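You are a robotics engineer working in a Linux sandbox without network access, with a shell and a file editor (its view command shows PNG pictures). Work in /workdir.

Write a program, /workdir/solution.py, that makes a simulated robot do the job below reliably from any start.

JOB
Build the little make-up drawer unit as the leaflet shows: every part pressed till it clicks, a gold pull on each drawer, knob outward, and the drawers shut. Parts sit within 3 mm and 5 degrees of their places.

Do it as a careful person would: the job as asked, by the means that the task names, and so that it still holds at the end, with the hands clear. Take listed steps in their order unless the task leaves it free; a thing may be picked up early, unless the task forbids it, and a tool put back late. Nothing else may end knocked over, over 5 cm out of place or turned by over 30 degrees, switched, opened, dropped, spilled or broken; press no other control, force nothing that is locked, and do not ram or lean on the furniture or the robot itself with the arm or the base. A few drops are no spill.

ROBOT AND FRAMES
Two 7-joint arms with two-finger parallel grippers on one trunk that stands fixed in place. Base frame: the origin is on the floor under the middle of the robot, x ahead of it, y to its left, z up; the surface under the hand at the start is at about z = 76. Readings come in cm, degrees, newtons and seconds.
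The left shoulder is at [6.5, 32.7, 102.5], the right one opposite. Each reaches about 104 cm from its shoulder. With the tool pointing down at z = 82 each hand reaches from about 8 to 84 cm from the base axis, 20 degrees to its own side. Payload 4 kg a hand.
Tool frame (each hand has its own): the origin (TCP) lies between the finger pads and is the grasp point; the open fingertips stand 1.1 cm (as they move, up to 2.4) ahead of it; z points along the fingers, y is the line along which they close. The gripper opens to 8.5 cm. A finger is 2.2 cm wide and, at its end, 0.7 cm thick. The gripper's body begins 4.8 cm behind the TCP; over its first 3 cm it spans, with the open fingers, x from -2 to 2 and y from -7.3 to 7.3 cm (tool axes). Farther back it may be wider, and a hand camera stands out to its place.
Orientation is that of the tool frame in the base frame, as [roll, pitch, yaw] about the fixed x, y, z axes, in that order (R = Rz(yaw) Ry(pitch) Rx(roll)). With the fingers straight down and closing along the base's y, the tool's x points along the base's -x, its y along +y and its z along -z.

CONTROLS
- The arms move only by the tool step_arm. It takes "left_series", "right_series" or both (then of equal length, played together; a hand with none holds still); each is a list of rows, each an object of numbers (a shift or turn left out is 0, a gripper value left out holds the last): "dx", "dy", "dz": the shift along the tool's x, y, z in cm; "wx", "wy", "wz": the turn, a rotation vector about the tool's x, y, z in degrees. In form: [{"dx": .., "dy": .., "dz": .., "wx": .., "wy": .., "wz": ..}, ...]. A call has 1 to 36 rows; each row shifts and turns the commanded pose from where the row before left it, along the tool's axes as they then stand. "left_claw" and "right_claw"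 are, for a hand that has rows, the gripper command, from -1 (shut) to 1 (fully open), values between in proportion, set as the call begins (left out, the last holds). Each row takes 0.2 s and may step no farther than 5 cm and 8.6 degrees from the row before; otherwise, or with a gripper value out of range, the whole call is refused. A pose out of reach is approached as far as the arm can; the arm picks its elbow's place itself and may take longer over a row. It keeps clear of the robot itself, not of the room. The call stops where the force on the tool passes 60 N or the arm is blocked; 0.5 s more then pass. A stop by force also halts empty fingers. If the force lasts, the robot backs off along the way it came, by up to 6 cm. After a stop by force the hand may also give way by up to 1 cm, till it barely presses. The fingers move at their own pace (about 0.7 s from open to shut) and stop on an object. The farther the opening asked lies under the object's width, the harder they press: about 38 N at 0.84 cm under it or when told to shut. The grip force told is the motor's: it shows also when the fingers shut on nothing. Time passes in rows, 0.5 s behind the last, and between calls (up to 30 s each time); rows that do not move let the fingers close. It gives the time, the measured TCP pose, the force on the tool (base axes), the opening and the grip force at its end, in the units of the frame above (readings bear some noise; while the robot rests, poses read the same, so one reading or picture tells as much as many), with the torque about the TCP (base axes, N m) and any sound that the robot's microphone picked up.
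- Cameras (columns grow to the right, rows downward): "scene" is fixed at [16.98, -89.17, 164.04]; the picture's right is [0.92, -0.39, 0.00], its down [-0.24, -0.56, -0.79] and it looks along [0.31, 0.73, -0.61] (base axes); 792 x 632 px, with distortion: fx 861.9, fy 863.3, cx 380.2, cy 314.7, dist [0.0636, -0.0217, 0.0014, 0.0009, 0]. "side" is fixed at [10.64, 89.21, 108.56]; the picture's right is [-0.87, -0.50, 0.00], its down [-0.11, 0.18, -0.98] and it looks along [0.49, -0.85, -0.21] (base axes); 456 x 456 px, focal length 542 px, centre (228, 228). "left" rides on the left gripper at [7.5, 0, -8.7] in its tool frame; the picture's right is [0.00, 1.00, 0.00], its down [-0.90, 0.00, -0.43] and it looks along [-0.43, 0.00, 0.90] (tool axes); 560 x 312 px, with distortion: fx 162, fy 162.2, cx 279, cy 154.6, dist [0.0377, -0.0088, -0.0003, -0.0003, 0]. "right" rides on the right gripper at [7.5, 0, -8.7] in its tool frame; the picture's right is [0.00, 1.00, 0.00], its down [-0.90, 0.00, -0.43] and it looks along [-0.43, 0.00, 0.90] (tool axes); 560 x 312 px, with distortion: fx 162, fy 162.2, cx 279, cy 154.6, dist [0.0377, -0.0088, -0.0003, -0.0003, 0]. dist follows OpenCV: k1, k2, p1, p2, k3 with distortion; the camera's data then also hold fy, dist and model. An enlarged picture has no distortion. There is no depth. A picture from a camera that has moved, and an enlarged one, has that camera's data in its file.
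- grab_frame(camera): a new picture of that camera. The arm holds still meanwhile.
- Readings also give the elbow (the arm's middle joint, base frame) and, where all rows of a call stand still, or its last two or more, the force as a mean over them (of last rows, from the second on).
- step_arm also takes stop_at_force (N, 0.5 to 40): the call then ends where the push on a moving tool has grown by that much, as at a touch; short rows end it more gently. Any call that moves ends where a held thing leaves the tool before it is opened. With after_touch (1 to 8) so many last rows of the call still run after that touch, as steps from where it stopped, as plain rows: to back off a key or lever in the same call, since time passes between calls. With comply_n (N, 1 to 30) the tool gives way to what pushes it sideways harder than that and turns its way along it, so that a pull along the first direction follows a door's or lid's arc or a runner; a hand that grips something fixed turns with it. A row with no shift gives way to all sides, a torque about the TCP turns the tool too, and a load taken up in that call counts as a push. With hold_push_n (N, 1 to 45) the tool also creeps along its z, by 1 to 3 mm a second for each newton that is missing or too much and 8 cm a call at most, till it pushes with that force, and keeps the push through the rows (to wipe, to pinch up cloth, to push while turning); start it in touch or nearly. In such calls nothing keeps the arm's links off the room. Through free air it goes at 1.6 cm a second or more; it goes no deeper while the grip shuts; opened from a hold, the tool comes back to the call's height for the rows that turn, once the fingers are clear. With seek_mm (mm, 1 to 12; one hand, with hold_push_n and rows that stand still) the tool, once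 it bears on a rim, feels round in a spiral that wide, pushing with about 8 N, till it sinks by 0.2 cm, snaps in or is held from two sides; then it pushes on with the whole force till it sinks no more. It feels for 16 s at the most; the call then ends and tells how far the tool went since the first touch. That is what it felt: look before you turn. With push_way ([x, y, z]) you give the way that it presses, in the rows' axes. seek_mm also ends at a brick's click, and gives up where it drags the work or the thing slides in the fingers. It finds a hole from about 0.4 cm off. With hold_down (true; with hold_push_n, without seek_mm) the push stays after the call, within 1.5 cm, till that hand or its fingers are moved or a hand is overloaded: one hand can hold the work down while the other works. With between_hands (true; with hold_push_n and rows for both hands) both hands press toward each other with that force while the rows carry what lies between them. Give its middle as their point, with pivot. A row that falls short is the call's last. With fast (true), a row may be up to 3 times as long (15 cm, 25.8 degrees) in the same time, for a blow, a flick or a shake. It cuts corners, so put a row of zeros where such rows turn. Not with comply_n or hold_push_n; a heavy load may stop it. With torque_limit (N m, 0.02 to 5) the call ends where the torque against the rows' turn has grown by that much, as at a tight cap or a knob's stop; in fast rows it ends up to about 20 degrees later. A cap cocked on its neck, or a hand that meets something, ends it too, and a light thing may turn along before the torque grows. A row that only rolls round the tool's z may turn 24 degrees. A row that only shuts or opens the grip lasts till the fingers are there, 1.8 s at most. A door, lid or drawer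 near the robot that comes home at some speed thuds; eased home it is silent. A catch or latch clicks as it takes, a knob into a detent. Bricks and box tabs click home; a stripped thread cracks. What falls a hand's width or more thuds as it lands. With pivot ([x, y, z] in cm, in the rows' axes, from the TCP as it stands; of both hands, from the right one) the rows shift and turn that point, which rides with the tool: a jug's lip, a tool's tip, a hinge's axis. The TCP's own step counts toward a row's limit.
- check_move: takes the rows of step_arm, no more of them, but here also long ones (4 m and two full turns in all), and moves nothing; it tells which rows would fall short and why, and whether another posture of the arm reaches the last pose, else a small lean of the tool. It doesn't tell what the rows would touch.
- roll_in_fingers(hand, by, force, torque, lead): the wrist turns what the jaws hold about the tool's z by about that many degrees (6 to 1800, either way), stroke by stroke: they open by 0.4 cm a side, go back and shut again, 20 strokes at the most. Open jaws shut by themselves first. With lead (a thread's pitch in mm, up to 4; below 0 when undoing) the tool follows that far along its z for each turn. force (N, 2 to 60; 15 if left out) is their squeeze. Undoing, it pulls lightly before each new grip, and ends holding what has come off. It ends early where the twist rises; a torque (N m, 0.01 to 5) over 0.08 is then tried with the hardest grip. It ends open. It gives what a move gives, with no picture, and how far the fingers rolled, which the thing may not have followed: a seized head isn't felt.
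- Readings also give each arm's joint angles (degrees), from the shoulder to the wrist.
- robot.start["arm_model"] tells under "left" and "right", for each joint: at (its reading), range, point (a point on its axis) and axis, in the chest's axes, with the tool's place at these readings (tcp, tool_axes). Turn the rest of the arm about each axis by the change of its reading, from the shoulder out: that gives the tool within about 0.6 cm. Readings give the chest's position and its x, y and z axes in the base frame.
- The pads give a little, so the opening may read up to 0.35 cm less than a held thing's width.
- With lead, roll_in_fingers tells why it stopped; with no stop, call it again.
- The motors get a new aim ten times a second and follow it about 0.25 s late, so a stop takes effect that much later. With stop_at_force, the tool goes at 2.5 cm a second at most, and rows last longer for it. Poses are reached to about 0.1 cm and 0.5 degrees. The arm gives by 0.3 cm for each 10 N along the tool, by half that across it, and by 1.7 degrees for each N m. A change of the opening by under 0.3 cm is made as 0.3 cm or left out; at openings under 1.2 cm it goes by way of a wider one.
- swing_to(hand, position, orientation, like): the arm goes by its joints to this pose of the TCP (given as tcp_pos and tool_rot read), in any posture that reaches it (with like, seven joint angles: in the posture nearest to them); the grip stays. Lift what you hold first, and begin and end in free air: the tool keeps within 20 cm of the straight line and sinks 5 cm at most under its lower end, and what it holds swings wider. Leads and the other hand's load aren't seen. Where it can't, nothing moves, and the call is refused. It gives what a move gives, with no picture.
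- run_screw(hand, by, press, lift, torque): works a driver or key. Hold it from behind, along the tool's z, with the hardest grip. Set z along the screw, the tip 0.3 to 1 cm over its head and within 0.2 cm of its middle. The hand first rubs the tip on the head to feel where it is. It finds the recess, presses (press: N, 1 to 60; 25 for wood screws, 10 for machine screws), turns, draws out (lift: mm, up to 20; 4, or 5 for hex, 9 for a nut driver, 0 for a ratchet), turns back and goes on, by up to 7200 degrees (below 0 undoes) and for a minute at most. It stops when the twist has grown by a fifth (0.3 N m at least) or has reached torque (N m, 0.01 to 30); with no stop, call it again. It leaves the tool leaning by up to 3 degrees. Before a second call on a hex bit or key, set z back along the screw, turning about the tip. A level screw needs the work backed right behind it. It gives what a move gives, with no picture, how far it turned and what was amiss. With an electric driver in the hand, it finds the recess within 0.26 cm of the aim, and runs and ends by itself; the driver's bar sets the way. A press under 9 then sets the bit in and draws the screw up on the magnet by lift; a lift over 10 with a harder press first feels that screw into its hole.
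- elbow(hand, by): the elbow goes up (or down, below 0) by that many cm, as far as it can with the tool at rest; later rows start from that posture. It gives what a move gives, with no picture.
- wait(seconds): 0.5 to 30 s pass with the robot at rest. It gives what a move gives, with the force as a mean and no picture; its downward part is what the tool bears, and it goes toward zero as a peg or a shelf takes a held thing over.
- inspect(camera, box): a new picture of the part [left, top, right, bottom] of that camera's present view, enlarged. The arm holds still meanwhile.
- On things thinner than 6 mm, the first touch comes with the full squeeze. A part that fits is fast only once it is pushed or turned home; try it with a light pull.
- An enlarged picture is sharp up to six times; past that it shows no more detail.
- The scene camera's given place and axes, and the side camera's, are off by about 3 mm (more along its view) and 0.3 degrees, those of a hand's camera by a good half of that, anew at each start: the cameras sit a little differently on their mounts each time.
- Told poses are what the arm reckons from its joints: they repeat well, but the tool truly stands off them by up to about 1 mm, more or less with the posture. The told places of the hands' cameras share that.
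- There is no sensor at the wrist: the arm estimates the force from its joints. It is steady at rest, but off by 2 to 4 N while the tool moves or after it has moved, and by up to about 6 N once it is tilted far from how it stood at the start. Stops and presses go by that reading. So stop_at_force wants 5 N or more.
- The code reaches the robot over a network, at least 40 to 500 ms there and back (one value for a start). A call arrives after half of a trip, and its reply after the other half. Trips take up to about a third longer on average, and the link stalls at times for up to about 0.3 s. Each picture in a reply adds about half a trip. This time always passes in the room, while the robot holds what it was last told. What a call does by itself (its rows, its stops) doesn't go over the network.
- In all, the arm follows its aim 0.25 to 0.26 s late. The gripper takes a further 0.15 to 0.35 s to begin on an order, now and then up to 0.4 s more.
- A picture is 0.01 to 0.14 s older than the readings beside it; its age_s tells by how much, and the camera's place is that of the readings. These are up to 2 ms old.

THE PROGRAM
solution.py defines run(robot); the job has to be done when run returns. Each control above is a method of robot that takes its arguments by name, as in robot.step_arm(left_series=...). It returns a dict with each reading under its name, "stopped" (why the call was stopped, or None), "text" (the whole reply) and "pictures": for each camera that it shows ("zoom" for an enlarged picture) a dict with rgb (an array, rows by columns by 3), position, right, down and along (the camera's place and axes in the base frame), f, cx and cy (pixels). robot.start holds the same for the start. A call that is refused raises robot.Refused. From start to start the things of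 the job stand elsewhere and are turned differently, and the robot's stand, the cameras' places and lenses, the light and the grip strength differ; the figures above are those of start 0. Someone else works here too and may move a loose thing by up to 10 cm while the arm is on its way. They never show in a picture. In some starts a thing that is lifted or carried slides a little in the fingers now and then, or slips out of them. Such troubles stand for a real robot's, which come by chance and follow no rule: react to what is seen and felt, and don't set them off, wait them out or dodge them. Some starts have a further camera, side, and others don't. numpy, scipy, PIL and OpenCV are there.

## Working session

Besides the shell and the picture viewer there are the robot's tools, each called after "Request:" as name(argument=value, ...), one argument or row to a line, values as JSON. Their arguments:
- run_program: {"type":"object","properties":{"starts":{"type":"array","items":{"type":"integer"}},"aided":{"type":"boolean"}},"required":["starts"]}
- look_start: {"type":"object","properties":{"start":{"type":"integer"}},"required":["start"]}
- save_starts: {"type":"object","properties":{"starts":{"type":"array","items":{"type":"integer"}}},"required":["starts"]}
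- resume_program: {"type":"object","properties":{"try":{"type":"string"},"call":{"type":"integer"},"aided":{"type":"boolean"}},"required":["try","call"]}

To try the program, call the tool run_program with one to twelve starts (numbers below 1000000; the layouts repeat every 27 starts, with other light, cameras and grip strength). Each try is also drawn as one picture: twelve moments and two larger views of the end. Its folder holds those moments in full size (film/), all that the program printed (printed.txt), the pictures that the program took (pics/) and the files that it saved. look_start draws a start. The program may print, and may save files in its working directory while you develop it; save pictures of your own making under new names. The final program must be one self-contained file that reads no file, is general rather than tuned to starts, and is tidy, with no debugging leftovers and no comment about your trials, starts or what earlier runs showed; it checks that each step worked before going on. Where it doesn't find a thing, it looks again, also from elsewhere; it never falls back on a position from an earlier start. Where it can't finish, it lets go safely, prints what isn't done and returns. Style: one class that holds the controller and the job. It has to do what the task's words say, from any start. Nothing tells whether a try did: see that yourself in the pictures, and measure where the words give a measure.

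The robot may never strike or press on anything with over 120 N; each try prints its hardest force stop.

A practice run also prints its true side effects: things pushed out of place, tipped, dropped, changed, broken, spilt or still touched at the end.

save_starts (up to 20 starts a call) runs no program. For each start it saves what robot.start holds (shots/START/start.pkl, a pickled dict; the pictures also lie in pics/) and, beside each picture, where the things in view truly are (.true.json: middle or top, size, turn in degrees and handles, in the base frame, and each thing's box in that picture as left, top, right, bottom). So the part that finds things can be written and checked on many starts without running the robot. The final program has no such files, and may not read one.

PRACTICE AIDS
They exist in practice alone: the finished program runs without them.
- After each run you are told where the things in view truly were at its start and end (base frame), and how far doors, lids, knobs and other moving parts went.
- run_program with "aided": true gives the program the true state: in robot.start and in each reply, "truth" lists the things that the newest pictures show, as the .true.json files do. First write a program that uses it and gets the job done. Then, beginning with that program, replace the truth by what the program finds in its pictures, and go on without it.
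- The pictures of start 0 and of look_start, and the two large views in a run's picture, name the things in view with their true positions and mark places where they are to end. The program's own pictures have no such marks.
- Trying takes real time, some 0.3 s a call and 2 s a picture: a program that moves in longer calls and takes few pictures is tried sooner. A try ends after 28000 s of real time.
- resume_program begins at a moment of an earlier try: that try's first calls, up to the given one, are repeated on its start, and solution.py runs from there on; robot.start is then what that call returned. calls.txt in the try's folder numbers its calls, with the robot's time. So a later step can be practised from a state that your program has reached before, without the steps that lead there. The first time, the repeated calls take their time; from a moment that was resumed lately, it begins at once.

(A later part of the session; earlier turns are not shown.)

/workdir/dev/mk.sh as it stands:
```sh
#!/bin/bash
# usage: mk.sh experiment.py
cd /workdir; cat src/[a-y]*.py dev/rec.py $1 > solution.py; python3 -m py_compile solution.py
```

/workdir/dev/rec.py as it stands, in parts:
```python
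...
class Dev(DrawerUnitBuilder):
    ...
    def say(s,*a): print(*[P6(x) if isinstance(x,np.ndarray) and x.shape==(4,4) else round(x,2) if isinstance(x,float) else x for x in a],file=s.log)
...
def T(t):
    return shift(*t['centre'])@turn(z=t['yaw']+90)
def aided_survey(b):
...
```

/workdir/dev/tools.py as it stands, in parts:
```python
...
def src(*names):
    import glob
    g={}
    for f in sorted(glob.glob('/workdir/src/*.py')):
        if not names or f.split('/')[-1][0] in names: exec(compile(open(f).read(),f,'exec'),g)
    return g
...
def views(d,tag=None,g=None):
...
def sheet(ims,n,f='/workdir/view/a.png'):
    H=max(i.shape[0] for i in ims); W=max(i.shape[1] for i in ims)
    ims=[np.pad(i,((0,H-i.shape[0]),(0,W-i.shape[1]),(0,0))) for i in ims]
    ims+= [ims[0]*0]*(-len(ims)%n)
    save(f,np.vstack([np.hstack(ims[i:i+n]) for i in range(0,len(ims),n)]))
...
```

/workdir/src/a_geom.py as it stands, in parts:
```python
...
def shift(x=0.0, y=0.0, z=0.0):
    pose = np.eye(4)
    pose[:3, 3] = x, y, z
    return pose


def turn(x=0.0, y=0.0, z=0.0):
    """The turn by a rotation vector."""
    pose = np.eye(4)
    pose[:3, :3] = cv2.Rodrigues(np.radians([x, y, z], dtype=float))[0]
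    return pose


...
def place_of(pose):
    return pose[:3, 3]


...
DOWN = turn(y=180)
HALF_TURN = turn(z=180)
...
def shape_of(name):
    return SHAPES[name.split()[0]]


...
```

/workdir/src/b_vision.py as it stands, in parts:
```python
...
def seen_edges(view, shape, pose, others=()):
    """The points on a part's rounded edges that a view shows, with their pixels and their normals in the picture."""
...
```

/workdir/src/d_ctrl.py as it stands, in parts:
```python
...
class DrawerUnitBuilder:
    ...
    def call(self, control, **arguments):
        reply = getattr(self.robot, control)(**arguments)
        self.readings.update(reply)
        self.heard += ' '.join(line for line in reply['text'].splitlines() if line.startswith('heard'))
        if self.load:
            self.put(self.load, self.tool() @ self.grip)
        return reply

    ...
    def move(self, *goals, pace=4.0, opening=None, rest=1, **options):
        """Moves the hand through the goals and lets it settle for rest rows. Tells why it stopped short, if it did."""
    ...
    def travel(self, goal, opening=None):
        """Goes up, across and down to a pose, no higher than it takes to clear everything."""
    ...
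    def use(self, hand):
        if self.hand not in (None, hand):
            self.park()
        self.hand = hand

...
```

Request:
run_program(
  starts=[0,2,19,21,9],
  aided=true,
)

```text
start 0: the program ran to its end; ended at 212 s after 101 calls; force stops 0; side effects: none; picture: runs/010_start0/film.png
truly, at the start (base frame, cm): pink drawer middle [55.1, 25.5, 78.4], turned -90.0 degrees; pink drawer middle [67.9, 25.5, 78.4], turned -90.0 degrees; pink drawer middle [64.8, 41.0, 78.4], turned 30.0 degrees; ribbed side panel middle [67.7, -22.4, 83.0], turned -90.0 degrees; ribbed side panel middle [67.7, -27.9, 83.0], turned -90.0 degrees; plain back panel middle [69.3, -11.5, 83.0], turned -90.0 degrees; cream top tray middle [56.1, -11.5, 79.5], turned -90.0 degrees; divider middle [55.3, -25.5, 78.6], turned -90.0 degrees; gold drawer pull middle [50.3, 40.0, 77.7], turned 37.0 degrees; gold drawer pull middle [58.6, 14.6, 77.7], turned -105.0 degrees; gold drawer pull middle [54.5, 39.0, 77.7], turned 76.0 degrees; drawer kit board middle [61.5, 8.0, 77.2], turned -90.0 degrees; cream plinth middle [67.6, 8.0, 77.7], turned -90.0 degrees
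truly, at the end (base frame, cm): pink drawer middle [55.2, 25.4, 78.4], turned -90.0 degrees; pink drawer middle [67.9, 25.6, 78.4], turned -90.0 degrees; pink drawer middle [64.9, 41.1, 78.4], turned 32.0 degrees; ribbed side panel middle [67.1, 13.8, 83.7], turned -90.0 degrees; ribbed side panel middle [66.6, -3.7, 78.7], turned -104.0 degrees; plain back panel middle [72.2, 8.0, 83.7], turned -90.0 degrees; cream top tray middle [56.1, -11.5, 79.5], turned -90.0 degrees; divider middle [55.3, -25.5, 78.6], turned -90.0 degrees; gold drawer pull middle [50.0, 25.4, 79.1], turned -90.0 degrees; gold drawer pull middle [62.8, 25.6, 79.1], turned -90.0 degrees; gold drawer pull middle [67.7, 36.7, 79.1], turned 31.0 degrees

start 2: the program ran to its end; ended at 184 s after 87 calls; force stops 0; side effects: none; picture: runs/010_start2/film.png
truly, at the start (base frame, cm): pink drawer middle [60.1, 10.5, 78.4], turned -90.0 degrees; pink drawer middle [72.9, 10.5, 78.4], turned -90.0 degrees; pink drawer middle [69.4, 28.0, 78.4], turned -118.0 degrees; ribbed side panel middle [72.7, -37.4, 83.0], turned -90.0 degrees; ribbed side panel middle [72.7, -42.9, 83.0], turned -90.0 degrees; plain back panel middle [74.3, -26.5, 83.0], turned -90.0 degrees; cream top tray middle [61.1, -26.5, 79.5], turned -90.0 degrees; divider middle [60.3, -40.5, 78.6], turned -90.0 degrees; gold drawer pull middle [55.2, 31.1, 77.7], turned 12.0 degrees; gold drawer pull middle [63.8, -2.2, 77.7], turned 68.0 degrees; gold drawer pull middle [57.3, -1.7, 77.7], turned 136.0 degrees; drawer kit board middle [66.5, -7.0, 77.2], turned -90.0 degrees; cream plinth middle [72.6, -7.0, 77.7], turned -90.0 degrees; drawer kit leaflet middle [89.3, -7.0, 89.3], turned -90.0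 degrees
truly, at the end (base frame, cm): pink drawer middle [59.1, 11.7, 78.4], turned -89.0 degrees; pink drawer middle [70.6, 17.0, 78.4], turned -78.0 degrees; pink drawer middle [69.0, 29.9, 78.4], turned -122.0 degrees; ribbed side panel middle [67.6, 7.4, 83.6], turned -57.0 degrees; ribbed side panel middle [73.8, -2.3, 83.6], turned -57.0 degrees; plain back panel middle [81.3, -7.3, 82.3], turned -95.0 degrees; cream top tray middle [61.1, -26.5, 79.5], turned -90.0 degrees; divider middle [60.3, -40.5, 78.6], turned -90.0 degrees; gold drawer pull middle [57.0, 10.3, 78.3], turned -86.0 degrees; gold drawer pull middle [63.8, -2.1, 77.7], turned 68.0 degrees; gold drawer pull middle [68.0, 33.7, 78.4], turned 175.0 degrees

start 19: the program ran to its end; ended at 210 s after 105 calls; force stops 0; side effects: none; picture: runs/010_start19/film.png
truly, at the start (base frame, cm): pink drawer middle [55.1, 10.5, 78.4], turned -90.0 degrees; pink drawer middle [67.9, 10.5, 78.4], turned -90.0 degrees; pink drawer middle [66.3, 30.5, 78.4], turned -156.0 degrees; ribbed side panel middle [67.7, -37.4, 83.0], turned -90.0 degrees; ribbed side panel middle [67.7, -42.9, 83.0], turned -90.0 degrees; plain back panel middle [69.3, -26.5, 83.0], turned -90.0 degrees; cream top tray middle [56.1, -26.5, 79.5], turned -90.0 degrees; divider middle [55.3, -40.5, 78.6], turned -90.0 degrees; gold drawer pull middle [51.4, 18.7, 77.7], turned -92.0 degrees; gold drawer pull middle [57.0, -3.5, 77.7], turned -161.0 degrees; gold drawer pull middle [52.8, -11.9, 77.7], turned 4.0 degrees; drawer kit board middle [61.5, -7.0, 77.2], turned -90.0 degrees; cream plinth middle [67.6, -7.0, 77.7], turned -90.0 degrees; drawer kit leaflet middle [84.3, -7.0,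 89.3], turned -90.0 degrees
truly, at the end (base frame, cm): pink drawer middle [55.0, 10.4, 78.4], turned -90.0 degrees; pink drawer middle [67.8, 10.7, 78.4], turned -91.0 degrees; pink drawer middle [66.3, 30.4, 78.4], turned -156.0 degrees; ribbed side panel middle [67.2, -1.2, 83.6], turned -90.0 degrees; ribbed side panel middle [67.1, -12.7, 83.6], turned -90.0 degrees; plain back panel middle [72.3, -7.0, 83.6], turned -90.0 degrees; cream top tray middle [56.1, -26.5, 79.5], turned -90.0 degrees; divider middle [55.3, -40.5, 78.6], turned -90.0 degrees; gold drawer pull middle [49.8, 10.4, 79.1], turned -90.0 degrees; gold drawer pull middle [62.6, 10.7, 79.1], turned -91.0 degrees; gold drawer pull middle [64.2, 35.1, 79.1], turned -156.0 degrees

start 21: the program ran to its end; ended at 246 s after 101 calls; force stops 0; side effects: none; picture: runs/010_start21/film.png
truly, at the start (base frame, cm): pink drawer middle [57.1, 21.9, 78.4], turned -83.0 degrees; pink drawer middle [72.9, 20.5, 78.4], turned -90.0 degrees; pink drawer middle [70.5, 35.7, 78.4], turned 86.0 degrees; ribbed side panel middle [72.7, -27.4, 83.0], turned -90.0 degrees; ribbed side panel middle [72.7, -32.9, 83.0], turned -90.0 degrees; plain back panel middle [74.3, -16.5, 83.0], turned -90.0 degrees; cream top tray middle [61.1, -16.5, 79.5], turned -90.0 degrees; divider middle [60.3, -30.5, 78.6], turned -90.0 degrees; gold drawer pull middle [56.7, 39.2, 77.7], turned -157.0 degrees; gold drawer pull middle [62.0, 40.7, 77.7], turned -85.0 degrees; gold drawer pull middle [57.6, 5.6, 77.7], turned 56.0 degrees; drawer kit board middle [66.5, 3.0, 77.2], turned -90.0 degrees; cream plinth middle [72.6, 3.0, 77.7], turned -90.0 degrees
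truly, at the end (base frame, cm): pink drawer middle [57.3, 21.8, 78.4], turned -83.0 degrees; pink drawer middle [73.4, 41.0, 78.4], turned -75.0 degrees; pink drawer middle [68.6, 51.0, 77.5], turned 108.0 degrees; ribbed side panel middle [80.8, 30.7, 83.6], turned -174.0 degrees; ribbed side panel middle [69.4, 29.5, 84.1], turned -173.0 degrees; plain back panel middle [83.8, 2.9, 81.3], turned -93.0 degrees; cream top tray middle [61.1, -16.5, 79.5], turned -90.0 degrees; divider middle [60.3, -30.5, 78.6], turned -90.0 degrees; gold drawer pull middle [52.2, 21.2, 79.1], turned -83.0 degrees; gold drawer pull middle [71.3, 36.3, 78.4], turned 162.0 degrees; gold drawer pull middle [75.1, 37.5, 78.4], turned 17.0 degrees

start 9: the program ran to its end; ended at 210 s after 101 calls; force stops 0; side effects: none; picture: runs/010_start9/film.png
truly, at the start (base frame, cm): pink drawer middle [56.8, 17.6, 78.4], turned -96.0 degrees; pink drawer middle [72.9, 10.5, 78.4], turned -90.0 degrees; pink drawer middle [75.0, 26.6, 78.4], turned -123.0 degrees; ribbed side panel middle [72.7, -37.4, 83.0], turned -90.0 degrees; ribbed side panel middle [72.7, -42.9, 83.0], turned -90.0 degrees; plain back panel middle [74.3, -26.5, 83.0], turned -90.0 degrees; cream top tray middle [59.7, -27.8, 79.5], turned 18.0 degrees; divider middle [60.3, -40.5, 78.6], turned -90.0 degrees; gold drawer pull middle [59.6, 32.1, 77.7], turned 88.0 degrees; gold drawer pull middle [54.2, 27.0, 77.7], turned 153.0 degrees; gold drawer pull middle [55.4, -0.2, 77.7], turned -32.0 degrees; drawer kit board middle [66.5, -7.0, 77.2], turned -90.0 degrees
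truly, at the end (base frame, cm): pink drawer middle [56.9, 17.6, 78.4], turned -96.0 degrees; pink drawer middle [73.0, 10.4, 78.4], turned -90.0 degrees; pink drawer middle [74.9, 26.4, 78.4], turned -123.0 degrees; ribbed side panel middle [72.0, -1.3, 83.6], turned -90.0 degrees; ribbed side panel middle [72.1, -12.8, 83.6], turned -90.0 degrees; plain back panel middle [77.2, -7.0, 83.7], turned -90.0 degrees; cream top tray middle [59.7, -27.8, 79.5], turned 18.0 degrees; divider middle [60.3, -40.5, 78.6], turned -90.0 degrees; gold drawer pull middle [51.7, 18.1, 79.1], turned -96.0 degrees; gold drawer pull middle [67.9, 10.4, 79.1], turned -90.0 degrees; gold drawer pull middle [70.5, 29.2, 79.1], turned -124.0 degrees
```

```bash
cd /workdir && for s in 0 2 21; do echo == $s; grep -E '^(pick|base|held|err|touch|RESULT|EXC|cal)' runs/010_start$s/log.txt | cut -c1-170 | head -26; done; sed -n '/^PLAN side 2/,/^PLAN back/p' runs/010_start0/log.txt | cut -c1-420
```

```text
== 0
cal True [0.07 0.05 0.25]
cal True [ 0.   -0.16  0.02]
pick side 1 [ 67.64 -22.41  76.9   -0.84  -0.     0.09] 0.88620645
base [ 0.04  0.04 -0.09  0.15  0.04 -0.01] 0.6844444
held [ 0.01 -0.02  0.02  0.08 -0.19 -0.04] 0.98818
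err [-0.06  0.06  1.29  0.07  0.15  0.18]
touch [-0.06  0.04  0.93 -0.01  0.15  0.13] 
RESULT side 1 seek noise [-0.  0.] high 0.86 [ 0.06  0.18  0.17 -0.45 -0.55 -0.62] 
pick side 2 [ 67.7  -27.92  76.89  -1.    -0.03   0.06] 0.85106385
base [-0.04  0.03 -0.09 -0.11 -0.   -0.31] 0.95789474
held [ 0.1  -0.01  0.01  0.07  1.95 -0.03] 0.625
err [-0.2   0.42  0.42  0.7   0.42  0.63]
touch [-0.12  0.42  0.12  0.9   0.22  0.58] 
RESULT side 2 push noise [-0. -0.] high 0.04 [ 0.07  0.54  0.06  0.61 -0.59  0.42] 
pick back [ 69.28 -11.49  76.9    0.    -0.03  -0.09] 0.7258065
base [ 0.02  0.08 -0.02 -0.02 -0.02 -0.07] 0.9166667
held [ 0.   -0.02 -0.01  0.04  0.1  -0.04] 0.67741936
err [-0.28 -0.15 -0.55 -0.11  1.13  0.11]
touch [-0.3  -0.16 -0.59 -0.21  1.21  0.18] 
RESULT back push noise [-0. -0.] high -0.61 [-0.19  0.23 -0.72  0.69  1.04  0.06] 
pick pull 1 [ 50.25  39.93  77.67   0.05   0.13 126.84] 0.8918919
base [ 0.03 -0.1  -0.12  0.01  0.14  0.14] 0.7527507
held [ 0.06 -0.01  0.13 -0.06 -0.    0.02] 0.8888889
err [ 0.01  0.1   1.83  0.19 -0.19 -0.15]
touch [ 0.01  0.05 -0.05  0.29 -0.29 -0.15] heard: snap
RESULT pull 1 push noise [0. 0.] high -0.16 [ 0.04  0.02 -0.18  0.39 -0.19  0.05] heard: snap
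== 2
cal True [ 0.02  0.03 -0.2 ]
cal True [-0.07  0.1  -0.15]
pick side 1 [ 72.67 -37.54  76.92  -1.39   0.01   0.01] 0.865
base [ 0.03  0.01 -0.09  0.16 -0.11 -0.  ] 0.80442804
held [ 0.01  0.01  0.04 -0.05 -0.43  0.01] 0.962963
err [-0.08  0.06  1.34  0.18  0.24 -0.12]
touch [-0.08  0.01  0.19 -0.01  0.04 -0.07] 
RESULT side 1 push noise [ 0. -0.] high 0.11 [ 0.03  0.12  0.07  0.09 -0.36 -0.14] heard: snap
pick side 2 [ 72.7  -42.97  76.9   -1.09  -0.01  -0.09] 0.9354839
base [ 0.02  0.02 -0.05 -0.06 -0.02 -0.2 ] 0.99390185
held [-0.06  0.   -0.02 -0.08 -0.18 -0.  ] 0.59090906
err [-0.03 -0.1  -0.36 -0.18  0.52  0.38]
touch [-0.05 -0.02 -0.59  0.11  0.32  0.26] 
RESULT side 2 push noise [0. 0.] high -0.63 [ 0.18  0.   -1.43  0.02 -0.18  0.24] heard: snap
pick back [ 74.22 -26.5   76.88  -0.05  -0.14   0.15] 0.87096775
base [-0.02 -0.02  0.01 -0.    0.01 -0.2 ] 0.29598764
held [ 0.01 -0.01 -0.01  0.07  0.12 -0.04] 0.6296296
err [-0.11 -0.14 -0.44 -0.18  0.54 -0.1 ]
touch [-0.14 -0.18 -0.5   0.02  0.39 -0.03] 
RESULT back push noise [0. 0.] high -0.5 [ 0.04 -0.2  -0.77  1.42  0.31  0.01] 
pick pull 1 [ 55.2   31.07  77.68   0.05   0.12 101.62] 0.8798925
base [-0.2   0.25 -0.01  0.01 -0.03  0.95] 0.210666
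held [ 0.16  0.05  0.15 -0.11  0.81  0.05] 0.90634793
err [-0.15 -0.07  1.89 -0.21  0.21 -0.15]
touch [-0.08 -0.05  1.3  -0.21  0.21 -0.15] 
RESULT pull 1 push noise [-0. -0.] high 1.3 [-0.05 -0.08  1.28 -0.41 -0.09 -0.16] 
== 21
cal True [ 0.01 -0.28  0.01]
cal True [-0.07  0.13  0.06]
pick side 1 [ 72.66 -27.46  76.9   -1.06   0.     0.15] 0.75373137
base [ 0.17  0.17 -0.11  0.16  0.01  0.11] 0.6969262
held [ 0.   -0.01 -0.01  0.16  0.06 -0.01] 0.54285717
err [-0.05  0.02  1.95 -0.12 -0.17 -0.28]
touch [-0.05 -0.03  1.96 -0.21  0.03 -0.23] 
RESULT side 1 seek noise [-0. -0.] high 1.87 [ 0.05 -0.01  1.92  0.15 -0.76  1.08] 
pick side 2 [ 72.79 -32.91  76.9   -0.68   0.06   0.01] 0.6764706
base [ 0.03 -0.07 -0.04 -0.07 -0.04  0.05] 0.7889447
held [ 0.   -0.   -0.02  0.12  0.18 -0.02] 0.9259259
err [-0.69  0.06  0.55 -0.37  0.75 -0.51]
touch [-0.55  0.12  0.49 -0.37  0.65 -0.51] 
RESULT side 2 push noise [ 0. -0.] high 0.45 [-0.43  0.12 -0.05 -0.66 -0.45 -0.29] 
pick back [ 74.45 -16.6   76.88   0.01  -1.14   0.37] 0.70944685
base [ 0.42 -0.02  0.01 -0.    0.03 -0.17] 0.37824145
held [-0.    0.    0.    0.07  0.05 -0.03] 0.84210527
err [-0.11 -0.1  -0.37  0.28  1.17 -0.54]
touch [-0.04 -0.08 -0.63  0.67  0.97 -0.37] 
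RESULT back push noise [0. 0.] high -0.63 [ 0.07 -0.01 -0.79  1.97  0.82 -0.31] 
pick pull 1 [ 56.63  39.1   77.66  -0.05   0.06 -67.15] 0.9082569
base [-0.11 -0.12 -0.14 -0.16  0.25  0.04] 0.90929574
held [-0.06 -0.08  0.09  0.09  1.25 -0.06] 0.9028474
err [ 0.05 -0.07  2.    0.01 -0.15  0.09]
touch [-0.02 -0.05  1.38  0.01 -0.15 -0.01] 
RESULT pull 1 push noise [-0.  0.] high 1.26 [ 0.1  -0.13 -0.11 -0.19 -0.82 -0.01] heard: snap
PLAN side 2 right 0.31 0.9 [  -0.36   -0.     12.54 -178.46    0.    -23.49] 0.02
  #28 r t=76.3 n=15 {'right_claw': -0.45882352941176474} p=[66.43, -27.64, 92.55] r=[-179.5, -14.5, 0.6] F=[0.2, -0.4, -1.2] w=2.27 q=[-11, 40, -29, 80, 25, 52, -23]  
  #29 view 9 pick side 2
pick side 2 [ 67.7  -27.92  76.89  -1.    -0.03   0.06] 0.85106385
  #30 r t=78.4 n=6  p=[67.49, -27.42, 88.23] r=[179.5, -14.6, 0.9] F=[0.5, -0.9, 1.1] w=2.27 q=[-9, 43, -26, 80, 28, 48, -25]  
  #31 r t=80.6 n=5 {'right_claw': -1.0} p=[67.51, -27.74, 88.25] r=[178.9, -14.5, 0.7] F=[-0.2, -3.5, 0.8] w=0.48 q=[-8, 43, -26, 80, 28, 48, -25]  
  #32 r t=82.2 n=5  p=[67.53, -27.48, 91.5] r=[179.5, -14.6, 0.9] F=[0.5, -0.9, -1.3] w=0.48 q=[-9, 41, -27, 78, 26, 52, -23]  
  #33 r t=86.3 n=16  p=[66.59, 2.46, 90.78] r=[-179.3, -14.6, 0.5] F=[0.9, -0.7, -0.5] w=0.48 q=[24, 54, -24, 52, 30, 66, -46]  
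  #34 view 10 hover side 2
base [-0.04  0.03 -0.09 -0.11 -0.   -0.31] 0.95789474
held [ 0.1  -0.01  0.01  0.07  1.95 -0.03] 0.625
noise [-0. -0.]
  #35 r t=88.2 n=5  p=[66.47, 2.57, 90.29] r=[-179.3, -12.6, 0.1] F=[0.9, -0.9, 0.2] w=0.48 q=[24, 55, -24, 50, 29, 69, -45]  
err [-0.2   0.42  0.42  0.7   0.42  0.63]
  #36 r t=89.9 n=6 {'stop_at_force': 7} p=[66.5, 2.53, 89.98] r=[-179.1, -12.8, 0.0] F=[1.2, -1.1, 0.5] w=0.48 q=[24, 55, -24, 50, 29, 68, -46] stopped in row 5 (right hand): the force on the tool changed by as much as was asked; the commanded pose now lies on the 
touch [-0.12  0.42  0.12  0.9   0.22  0.58] 
  #37 r t=92.6 n=10 {'hold_push_n': 20, 'push_way': [-0.2215484976194673, 0.015316980334494558, 0.9750290525497122]} p=[66.52, 2.71, 89.92] r=[-179.4, -13.6, -0.1] F=[-4.4, -3.6, 19.7] w=0.48 q=[25, 55, -23, 51, 29, 67, -46]  
RESULT side 2 push noise [-0. -0.] high 0.04 [ 0.07  0.54  0.06  0.61 -0.59  0.42] 
  #38 view 11 seated side 2
  #39 r t=95.2 n=4 {'right_claw': -0.6235294117647059} p=[66.56, 2.73, 89.89] r=[-179.3, -13.6, -0.1] F=[0.3, -1.1, -0.3] w=1.6 q=[25, 55, -23, 51, 29, 67, -46]  
  #40 r t=96.9 n=5  p=[65.48, 2.54, 92.61] r=[-179.4, -12.4, -0.1] F=[1.1, -0.8, 0.1] w=1.6 q=[25, 53, -24, 50, 27, 71, -45]  
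PLAN back right 3.37 0.9 [  -0.     -1.89   12.54 -104.09 -104.09  -37.89] 0.04
```

View /workdir/runs/010_start2/film.png

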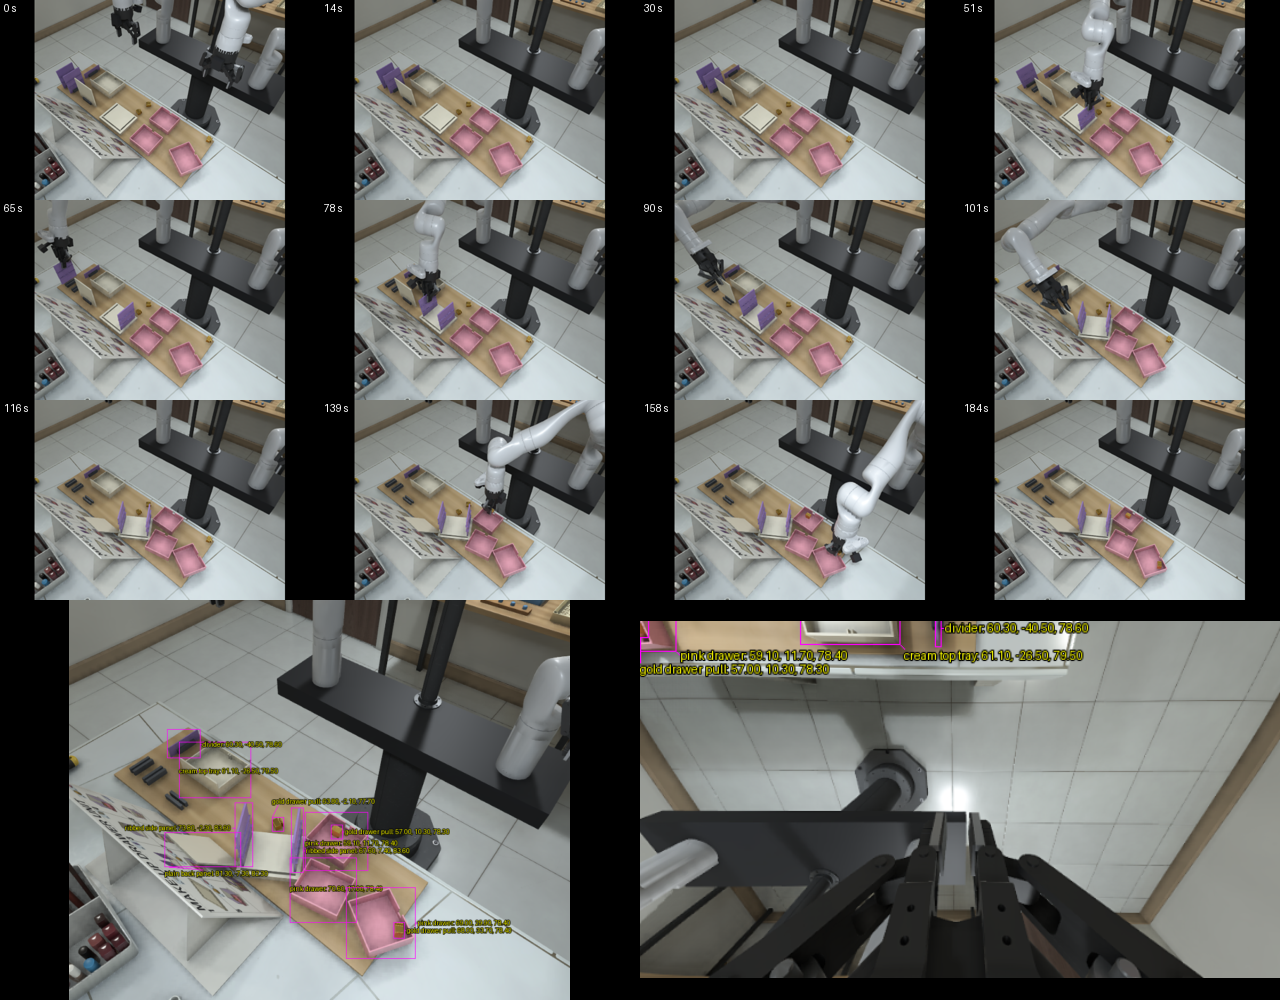

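```bash
cd /workdir && for s in 0 2 21; do sed -n '/^PLAN side 1/,/^PLAN side 2/p' runs/010_start$s/log.txt | tail -n +8| cut -c1-520 | sed 's/q=\[[^]]*\]//; s/push_way[^]]*\]//'; done; head -30 runs/010_start0/calls.txt | tail -8 | cut -c1-400
```

```text
  #20 r t=45.9 n=17  p=[66.31, 13.73, 91.7] r=[-179.8, -30.0, 0.0] F=[0.2, -0.9, -0.7] w=0.48   
  #21 view 7 hover side 1
base [ 0.04  0.04 -0.09  0.15  0.04 -0.01] 0.6844444
held [ 0.01 -0.02  0.02  0.08 -0.19 -0.04] 0.98818
noise [-0.  0.]
  #22 r t=47.8 n=5  p=[66.31, 13.78, 91.14] r=[-179.8, -30.0, 0.0] F=[-0.2, -1.7, 0.4] w=0.48   
err [-0.06  0.06  1.29  0.07  0.15  0.18]
  #23 r t=49.5 n=6 {'stop_at_force': 7} p=[66.31, 13.78, 90.78] r=[-179.9, -30.0, 0.0] F=[0.2, -1.8, 0.2] w=0.48  stopped in row 5 (right hand): the force on the tool changed by as much as was asked; the commanded pose now lies on the 
touch [-0.06  0.04  0.93 -0.01  0.15  0.13] 
  #24 r t=67.4 n=10 {'hold_push_n': 20, 'seek_mm': 3, '} p=[66.28, 14.02, 90.01] r=[179.6, -30.7, -0.5] F=[0.9, -5.5, 7.7] w=0.53   ['the right tool went since the first touch: [-0.04, 0.24, -0.06]']
RESULT side 1 seek noise [-0.  0.] high 0.86 [ 0.06  0.18  0.17 -0.45 -0.55 -0.62] 
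  #25 view 8 seated side 1
  #26 r t=70.5 n=4 {'right_claw': -0.6235294117647059} p=[66.26, 13.99, 90.03] r=[179.4, -30.8, -0.3] F=[0.9, -1.8, -0.5] w=1.6   
  #27 r t=72.1 n=5  p=[63.75, 14.22, 93.07] r=[-179.6, -30.0, -0.3] F=[0.7, -1.4, -0.9] w=1.6   
PLAN side 2 right 0.31 0.9 [  -0.36   -0.     12.54 -178.46    0.    -23.49] 0.02
  #20 r t=44.1 n=17  p=[70.09, -1.19, 91.84] r=[-179.9, -15.0, -0.1] F=[-0.8, -0.1, -1.4] w=0.48   
  #21 view 7 hover side 1
base [ 0.03  0.01 -0.09  0.16 -0.11 -0.  ] 0.80442804
held [ 0.01  0.01  0.04 -0.05 -0.43  0.01] 0.962963
noise [ 0. -0.]
  #22 r t=46.0 n=5  p=[70.09, -1.25, 91.34] r=[-179.6, -15.3, -0.2] F=[-0.1, 0.5, 0.0] w=0.48   
err [-0.08  0.06  1.34  0.18  0.24 -0.12]
  #23 r t=48.2 n=6 {'stop_at_force': 7} p=[70.05, -1.25, 90.18] r=[-179.8, -15.5, -0.1] F=[-1.1, -0.6, 1.0] w=0.48  stopped in row 6 (right hand): the force on the tool changed by as much as was asked; the commanded pose now lies on the 
touch [-0.08  0.01  0.19 -0.01  0.04 -0.07] 
  #24 r t=50.8 n=10 {'hold_push_n': 20, '} p=[70.07, -1.16, 90.05] r=[-179.7, -15.9, -0.2] F=[-6.5, -2.0, 18.8] w=0.52   ['heard: snap']
RESULT side 1 push noise [ 0. -0.] high 0.11 [ 0.03  0.12  0.07  0.09 -0.36 -0.14] heard: snap
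  #25 view 8 seated side 1
  #26 r t=53.3 n=4 {'right_claw': -0.6235294117647059} p=[70.17, -1.15, 90.06] r=[-179.7, -15.7, -0.2] F=[-1.7, -0.8, 0.0] w=1.6   
  #27 r t=54.7 n=4  p=[68.86, -1.27, 92.78] r=[-179.7, -15.7, -0.2] F=[-0.4, 0.3, -0.6] w=1.6   
PLAN side 2 right 0.28 0.9 [  -0.36   -0.     12.54 -178.46    0.    -23.49] 0.03
  #20 r t=47.2 n=17  p=[71.3, 8.94, 91.75] r=[-180.0, -30.2, 0.0] F=[-2.9, 4.9, 2.4] w=0.48   ['heard: snap']
  #21 view 7 hover side 1
base [ 0.17  0.17 -0.11  0.16  0.01  0.11] 0.6969262
held [ 0.   -0.01 -0.01  0.16  0.06 -0.01] 0.54285717
noise [-0. -0.]
  #22 r t=49.4 n=5  p=[71.38, 8.92, 91.74] r=[179.9, -30.1, -0.2] F=[-7.6, 2.6, 8.7] w=0.48   
err [-0.05  0.02  1.95 -0.12 -0.17 -0.28]
  #23 r t=51.0 n=6 {'stop_at_force': 7} p=[71.42, 8.89, 91.76] r=[179.8, -29.9, -0.1] F=[-4.3, 2.8, 2.7] w=0.48  stopped in row 4 (right hand): the force on the tool changed by as much as was asked; the commanded pose now lies on the 
touch [-0.05 -0.03  1.96 -0.21  0.03 -0.23] 
  #24 r t=68.7 n=10 {'hold_push_n': 20, 'seek_mm': 3, '} p=[71.35, 8.82, 91.71] r=[-179.8, -30.7, 1.0] F=[2.6, 0.8, 9.2] w=0.53   ['the right tool went since the first touch: [-0.06, -0.09, -0.07]']
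RESULT side 1 seek noise [-0. -0.] high 1.87 [ 0.05 -0.01  1.92  0.15 -0.76  1.08] 
  #25 view 8 seated side 1
  #26 r t=71.5 n=4 {'right_claw': -0.6235294117647059} p=[71.35, 8.82, 91.72] r=[-179.7, -30.7, 1.1] F=[-0.9, -0.7, 1.8] w=1.6   
  #27 r t=73.1 n=4  p=[68.73, 8.89, 94.83] r=[-179.9, -30.0, 0.7] F=[-1.3, 1.3, 1.4] w=1.6   
PLAN side 2 right 0.51 0.9 [  -1.86   -0.     12.54 -178.46    0.    -23.49] 0.02
23 49.5 s step_arm
24 67.4 s step_arm
25 67.5 s inspect
26 70.5 s step_arm
27 72.1 s step_arm
28 76.3 s step_arm
29 76.4 s inspect
30 78.4 s step_arm
```

```bash
cd /workdir && sed -n '/^PLAN side 1/,/^PLAN side 2/p' runs/010_start21/log.txt | head -8| cut -c1-320; cat > dev/show.py <<'EOF'
"""show.py RUN_DIR views... : overlay of believed poses"""
from tools import *
g=src('a','b'); globals().update({k:v for k,v in g.items() if not k.startswith('__')})
ims=[]
for spec in sys.argv[1:]:
    if not spec.lstrip('-').isdigit(): d='/workdir/runs/'+spec; vs=views(d,None,g); continue
    v=vs[int(spec)]
    im=v.rgb.copy()
    for n,p in v.poses.items():
        if n.split()[0] in('table','leaflet','rack'): continue
        oth=[(shape_of(m).boxes,q) for m,q in v.poses.items() if m!=n and m.split()[0] not in('table','leaflet','board','rack')]
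        try: _,px,_=seen_edges(v,shape_of(n),p,oth)
        except Exception: continue
        for u in px: cv2.circle(im,tuple(int(x) for x in np.round(u*8)),5,(0,255,0) if n==v.load else (0,90,255),-1,cv2.LINE_AA,3)
    cv2.putText(im,f'{d[-7:]} {spec} {v.tag}',(4,14),0,0.45,(255,0,0)); ims.append(im)
sheet(ims,3 if len(ims)>4 else 2)
EOF
cd dev; python3 show.py 010_start21 6 7 8 010_start0 7 10 11
```

```text
PLAN side 1 right 1.91 0.9 [  -0.69   -0.     12.4  -173.87    0.    -46.59] 0.02
  #15 r t=36.6 n=14 {'right_claw': -0.45882352941176474} p=[69.77, -27.38, 93.18] r=[180.0, -30.0, -0.1] F=[-0.8, 0.8, 0.9] w=2.27 q=[-6, 34, -19, 91, 31, 29, -32]  
  #16 view 6 pick side 1
pick side 1 [ 72.66 -27.46  76.9   -1.06   0.     0.15] 0.75373137
  #17 r t=39.0 n=6  p=[71.93, -27.15, 89.28] r=[178.7, -30.0, 0.5] F=[-0.6, 1.8, 1.1] w=2.27 q=[-2, 40, -15, 89, 34, 26, -34]  
  #18 r t=41.2 n=5 {'right_claw': -1.0} p=[71.94, -27.26, 89.3] r=[178.6, -30.0, 1.1] F=[0.0, 1.5, 2.1] w=0.48 q=[-2, 40, -15, 89, 34, 26, -33]  
  #19 r t=42.9 n=5  p=[72.01, -27.24, 92.5] r=[178.9, -30.1, 0.9] F=[-0.3, 2.3, 1.1] w=0.48 q=[-4, 37, -18, 87, 31, 30, -30]  
  #20 r t=47.2 n=17  p=[71.3, 8.94, 91.75] r=[-180.0, -30.2, 0.0] F=[-2.9, 4.9, 2.4] w=0.48 q=[34, 56, -16, 49, 39, 57, -57]  ['heard: snap']
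```

View /workdir/view/a.png

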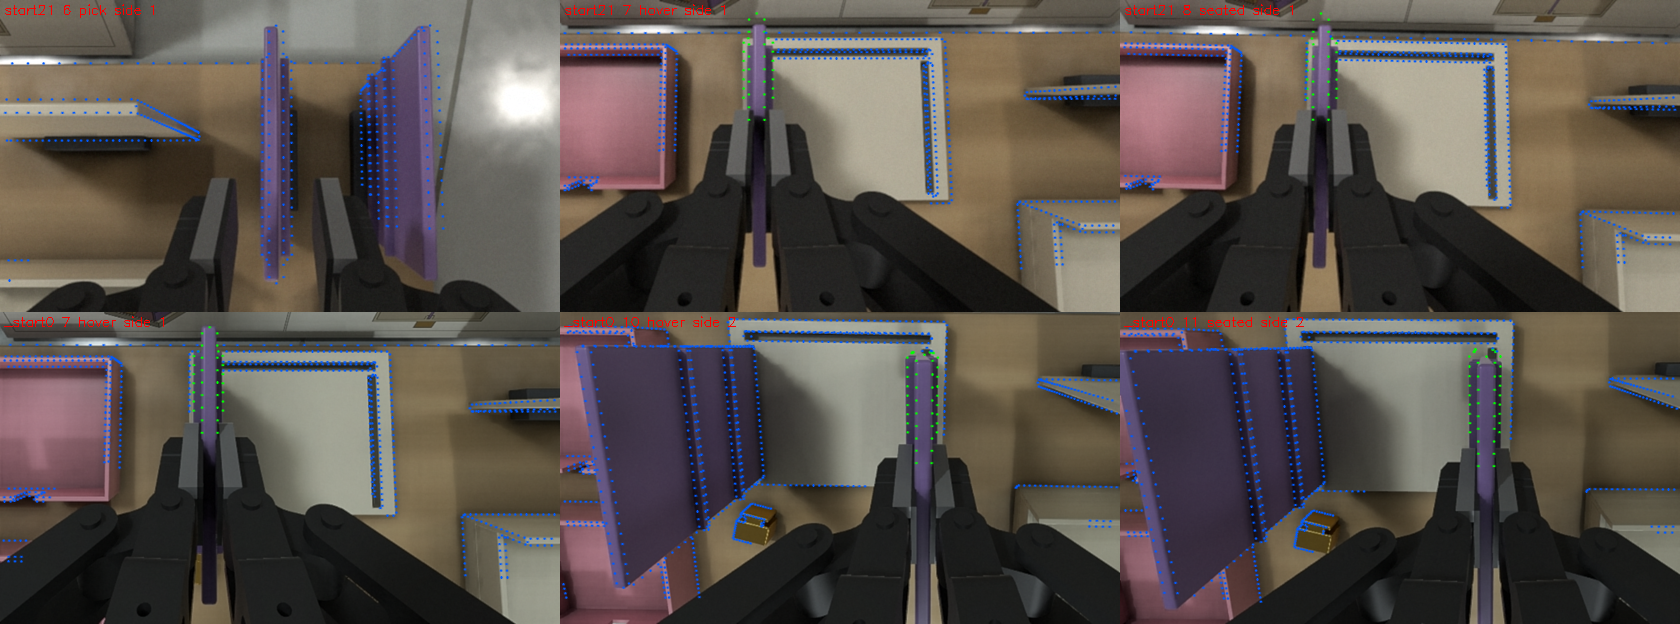

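```bash
cd /workdir && cat > dev/e3.py <<'EOF'

def main(b):
    aided_survey(b); b.use('right')
    pl=b.poses['plinth']
    def raw(tag,rows,**k):
        r=b.call('step_arm',right_series=rows,**k); b.say('^^',tag,r['stopped'])
    Z=[{'dz':0}]
    for lean in (0,35):
        top=shift(-2,0,1.6+2.4+1.0)@pl@HALF_TURN@turn(y=lean)@DOWN
        w=top[:3,:3].T@[0,0,-1.]
        def D(d,n=1): return [dict(dx=float(w[0]*d),dy=float(w[1]*d),dz=float(w[2]*d))]*n
        def home():
            a=Rotation.from_matrix(top[:3,:3]).as_euler('xyz',degrees=True)
            b.call('swing_to',hand='right',position=(place_of(top)+[0,0,6]).tolist(),orientation=a.tolist()); b.aims['right']=shift(z=6)@top
            b.move(top,opening=0,pace=1.5,rest=5); b.say('^^ home',top)
        b.travel(shift(z=6)@top,0); home()
        raw('touch',D(.3,8),stop_at_force=7); raw('zero',Z*2); raw('up2',D(-1,2)+Z*2)
        raw('touch',D(.3,12),stop_at_force=7); raw('hold',Z*10,hold_push_n=20,push_way=w.tolist()); raw('zero',Z*2); raw('tiny',D(-.02)+Z); raw('up1',D(-1)+Z); raw('up2',D(-1,2)+Z*2)
        home()
        raw('pos',D(.25,5)+Z*2)
        for i in range(4): raw('pos',D(.25)+Z*2)
        raw('back',D(-.75,3)+Z*2)
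        b.move(shift(z=6)@top)
EOF
dev/mk.sh dev/e3.py
```

```text
(no output)
```

Request:
run_program(
  starts=[19],
  aided=true,
)

```text
start 19: the program ran to its end; ended at 96 s after 56 calls; force stops 0; side effects: none; picture: runs/011_start19/film.png
truly, at the start (base frame, cm): pink drawer middle [55.1, 10.5, 78.4], turned -90.0 degrees; pink drawer middle [67.9, 10.5, 78.4], turned -90.0 degrees; pink drawer middle [66.3, 30.5, 78.4], turned -156.0 degrees; ribbed side panel middle [67.7, -37.4, 83.0], turned -90.0 degrees; ribbed side panel middle [67.7, -42.9, 83.0], turned -90.0 degrees; plain back panel middle [69.3, -26.5, 83.0], turned -90.0 degrees; cream top tray middle [56.1, -26.5, 79.5], turned -90.0 degrees; divider middle [55.3, -40.5, 78.6], turned -90.0 degrees; gold drawer pull middle [51.4, 18.7, 77.7], turned -92.0 degrees; gold drawer pull middle [57.0, -3.5, 77.7], turned -161.0 degrees; gold drawer pull middle [52.8, -11.9, 77.7], turned 4.0 degrees; drawer kit board middle [61.5, -7.0, 77.2], turned -90.0 degrees; cream plinth middle [67.6, -7.0, 77.7], turned -90.0 degrees; drawer kit leaflet middle [84.3, -7.0, 89.3], turned -90.0 degrees
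truly, at the end (base frame, cm): pink drawer middle [55.1, 10.5, 78.4], turned -90.0 degrees; pink drawer middle [67.9, 10.5, 78.4], turned -90.0 degrees; pink drawer middle [66.3, 30.5, 78.4], turned -156.0 degrees; ribbed side panel middle [67.7, -37.4, 83.0], turned -90.0 degrees; ribbed side panel middle [67.7, -42.9, 83.0], turned -90.0 degrees; plain back panel middle [69.4, -26.5, 83.0], turned -90.0 degrees; cream top tray middle [56.1, -26.5, 79.5], turned -90.0 degrees; divider middle [55.3, -40.5, 78.6], turned -90.0 degrees; gold drawer pull middle [51.4, 18.7, 77.7], turned -92.0 degrees; gold drawer pull middle [57.0, -3.5, 77.7], turned -161.0 degrees; gold drawer pull middle [52.9, -11.9, 77.7], turned 4.0 degrees; cream plinth middle [67.6, -7.0, 77.7], turned -90.0 degrees; drawer kit board middle [61.5, -7.0, 77.2], turned -90.0 degrees; drawer kit leaflet middle [84.3, -7.0, 89.3], turned -90.0 degrees; eye pencil middle [96.9, -16.8, 83.5], turned -89.0 degrees; slim lipstick cap middle [98.6, -9.3, 82.8], turned 170.0 degrees
```

```bash
cd /workdir && sed -n '/^leaflet/,$p' runs/011_start19/log.txt | sed 's/q=\[[^]]*\]//; s/push_way[^]]*\]//; s/ stopped in row.*//; s/ r=\[[^]]*\]//; s/w=[-0-9.]*//' | tr '\n' ' ' | sed 's/  #/\n#/g' | cut -c1-330
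```

```text
leaflet [74.65 -7.   76.    0.   28.    0.  ] 
#15 r t=34.2 n=17 {'right_claw': -1.0} p=[65.53, -6.97, 87.86] F=[-0.2, -0.9, -0.5]     
#16 r t=35.0 n=0  p=[65.64, -7.02, 87.91] F=[-0.4, -0.7, 0.1]     
#17 r t=37.4 n=9 {'right_claw': -1.0} p=[65.61, -7.01, 81.92] F=[0.6, -1.2, 1.0]     ^^ home [  65.6   -7.    81.9 -180.     0.     0. ] 
#18 r t=39.3 n=8 {'stop_at_force': 7} p=[65.65, -7.01, 80.89] F=[0.3, -2.1, 1.0]   ^^ touch 
#19 r t=40.2 n=2  p=[65.66, -7.0, 80.89] F=[0.5, -1.9, 0.2]     ^^ zero None 
#20 r t=41.6 n=4  p=[65.62, -7.03, 82.9] F=[0.0, -0.8, -0.1]     ^^ up2 None 
#21 r t=44.1 n=12 {'stop_at_force': 7} p=[65.66, -7.0, 80.86] F=[0.2, -0.5, 0.9]   ^^ touch 
#22 r t=46.7 n=10 {'hold_push_n': 20, '} p=[65.66, -7.0, 80.85] F=[-7.3, -4.3, 20.2]     ^^ hold None 
#23 r t=47.7 n=2  p=[65.67, -7.0, 80.85] F=[-7.3, -4.2, 20.2]     ^^ zero None 
#24 r t=48.7 n=2  p=[65.65, -7.01, 80.85] F=[-5.5, -4.2, 20.6]     ^^ tiny None 
#25 r t=49.6 n=2  p=[65.66, -7.01, 80.85] F=[-1.9, -1.4, 6.9]     ^^ up1 None 
#26 r t=51.0 n=4  p=[65.63, -7.06, 82.5] F=[0.2, -0.4, -0.1]     ^^ up2 None 
#27 r t=52.1 n=0  p=[65.64, -7.03, 87.95] F=[1.1, -1.6, 0.7]     
#28 r t=54.4 n=9 {'right_claw': -1.0} p=[65.58, -6.99, 81.91] F=[0.6, -1.1, 0.3]     ^^ home [  65.6   -7.    81.9 -180.     0.     0. ] 
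#29 r t=56.4 n=7  p=[65.55, -7.02, 80.84] F=[-0.5, -1.9, 3.5]     ^^ pos None 
#30 r t=57.6 n=3  p=[65.55, -7.02, 80.83] F=[-2.2, -2.8, 7.7]     ^^ pos None 
#31 r t=58.8 n=3  p=[65.55, -7.02, 80.83] F=[-3.2, -3.3, 10.5]     ^^ pos None 
#32 r t=59.9 n=3  p=[65.55, -7.02, 80.83] F=[-4.4, -3.8, 13.2]     ^^ pos None 
#33 r t=61.1 n=3  p=[65.55, -7.01, 80.83] F=[-5.9, -4.6, 17.4]     ^^ pos None 
#34 r t=62.7 n=5  p=[65.58, -6.96, 81.87] F=[0.4, -2.0, -0.4]     ^^ back None 
#35 r t=63.8 n=3  p=[65.6, -6.98, 87.89] F=[0.4, -0.9, 0.1]     
#36 r t=66.3 n=9 {'right_claw': -1.0} p=[65.58, -6.94, 87.97] F=[-0.4, -2.9, -0.5]     
#37 r t=67.1 n=0  p=[65.6, -6.96, 87.93] F=[-0.6, -2.7, -0.4]     
#38 r t=69.5 n=9 {'right_claw': -1.0} p=[65.6, -7.0, 81.94] F=[-1.1, -3.5, 0.8]     ^^ home [ 65.6   -7.    81.9  171.67  -0.    54.13] 
#39 r t=71.2 n=8 {'stop_at_force': 7} p=[65.65, -7.04, 81.08] F=[-0.4, -3.5, 2.3]   ^^ touch 
#40 r t=72.2 n=2  p=[65.66, -7.04, 81.08] F=[-0.1, -3.5, 1.5]     ^^ zero None 
#41 r t=73.5 n=4  p=[65.59, -7.0, 83.12] F=[-0.6, -2.2, -0.1]     ^^ up2 None 
#42 r t=76.0 n=12 {'stop_at_force': 7} p=[65.67, -7.01, 81.1] F=[-0.9, -2.6, 1.5]   ^^ touch 
#43 r t=78.6 n=10 {'hold_push_n': 20, '} p=[65.69, -7.0, 81.08] F=[-7.2, -6.0, 19.9]     ^^ hold None 
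#44 r t=79.5 n=2  p=[65.69, -7.0, 81.08] F=[-7.2, -6.0, 20.1]     ^^ zero None 
#45 r t=80.5 n=2  p=[65.7, -6.99, 81.08] F=[-5.6, -6.6, 19.9]     ^^ tiny None 
#46 r t=81.5 n=2  p=[65.72, -6.98, 81.09] F=[0.4, -4.2, 5.4]     ^^ up1 None 
#47 r t=82.9 n=4  p=[65.6, -6.97, 82.79] F=[-0.1, -2.8, 0.0]     ^^ up2 None 
#48 r t=84.0 n=0  p=[65.6, -7.0, 87.9] F=[-0.1, -3.0, 1.1]     
#49 r t=86.4 n=9 {'right_claw': -1.0} p=[65.6, -7.01, 81.89] F=[-0.9, -2.8, 0.9]     ^^ home [ 65.6   -7.    81.9  171.67  -0.    54.13] 
#50 r t=88.3 n=7  p=[65.63, -6.98, 81.08] F=[-3.4, -4.1, 6.6]     ^^ pos None 
#51 r t=89.5 n=3  p=[65.63, -6.98, 81.08] F=[-4.8, -4.9, 9.7]     ^^ pos None 
#52 r t=90.7 n=3  p=[65.62, -6.98, 81.08] F=[-6.6, -5.5, 14.0]     ^^ pos None 
#53 r t=91.8 n=3  p=[65.62, -6.98, 81.07] F=[-7.7, -5.7, 16.8]     ^^ pos None 
#54 r t=93.0 n=3  p=[65.62, -6.98, 81.07] F=[-9.4, -6.7, 21.2]     ^^ pos None 
#55 r t=94.6 n=5  p=[65.63, -6.98, 81.97] F=[-0.9, -3.3, 0.0]     ^^ back None 
#56 r t=95.8 n=3  p=[65.62, -7.02, 88.06] F=[-1.4, -3.1, -0.1]     
```

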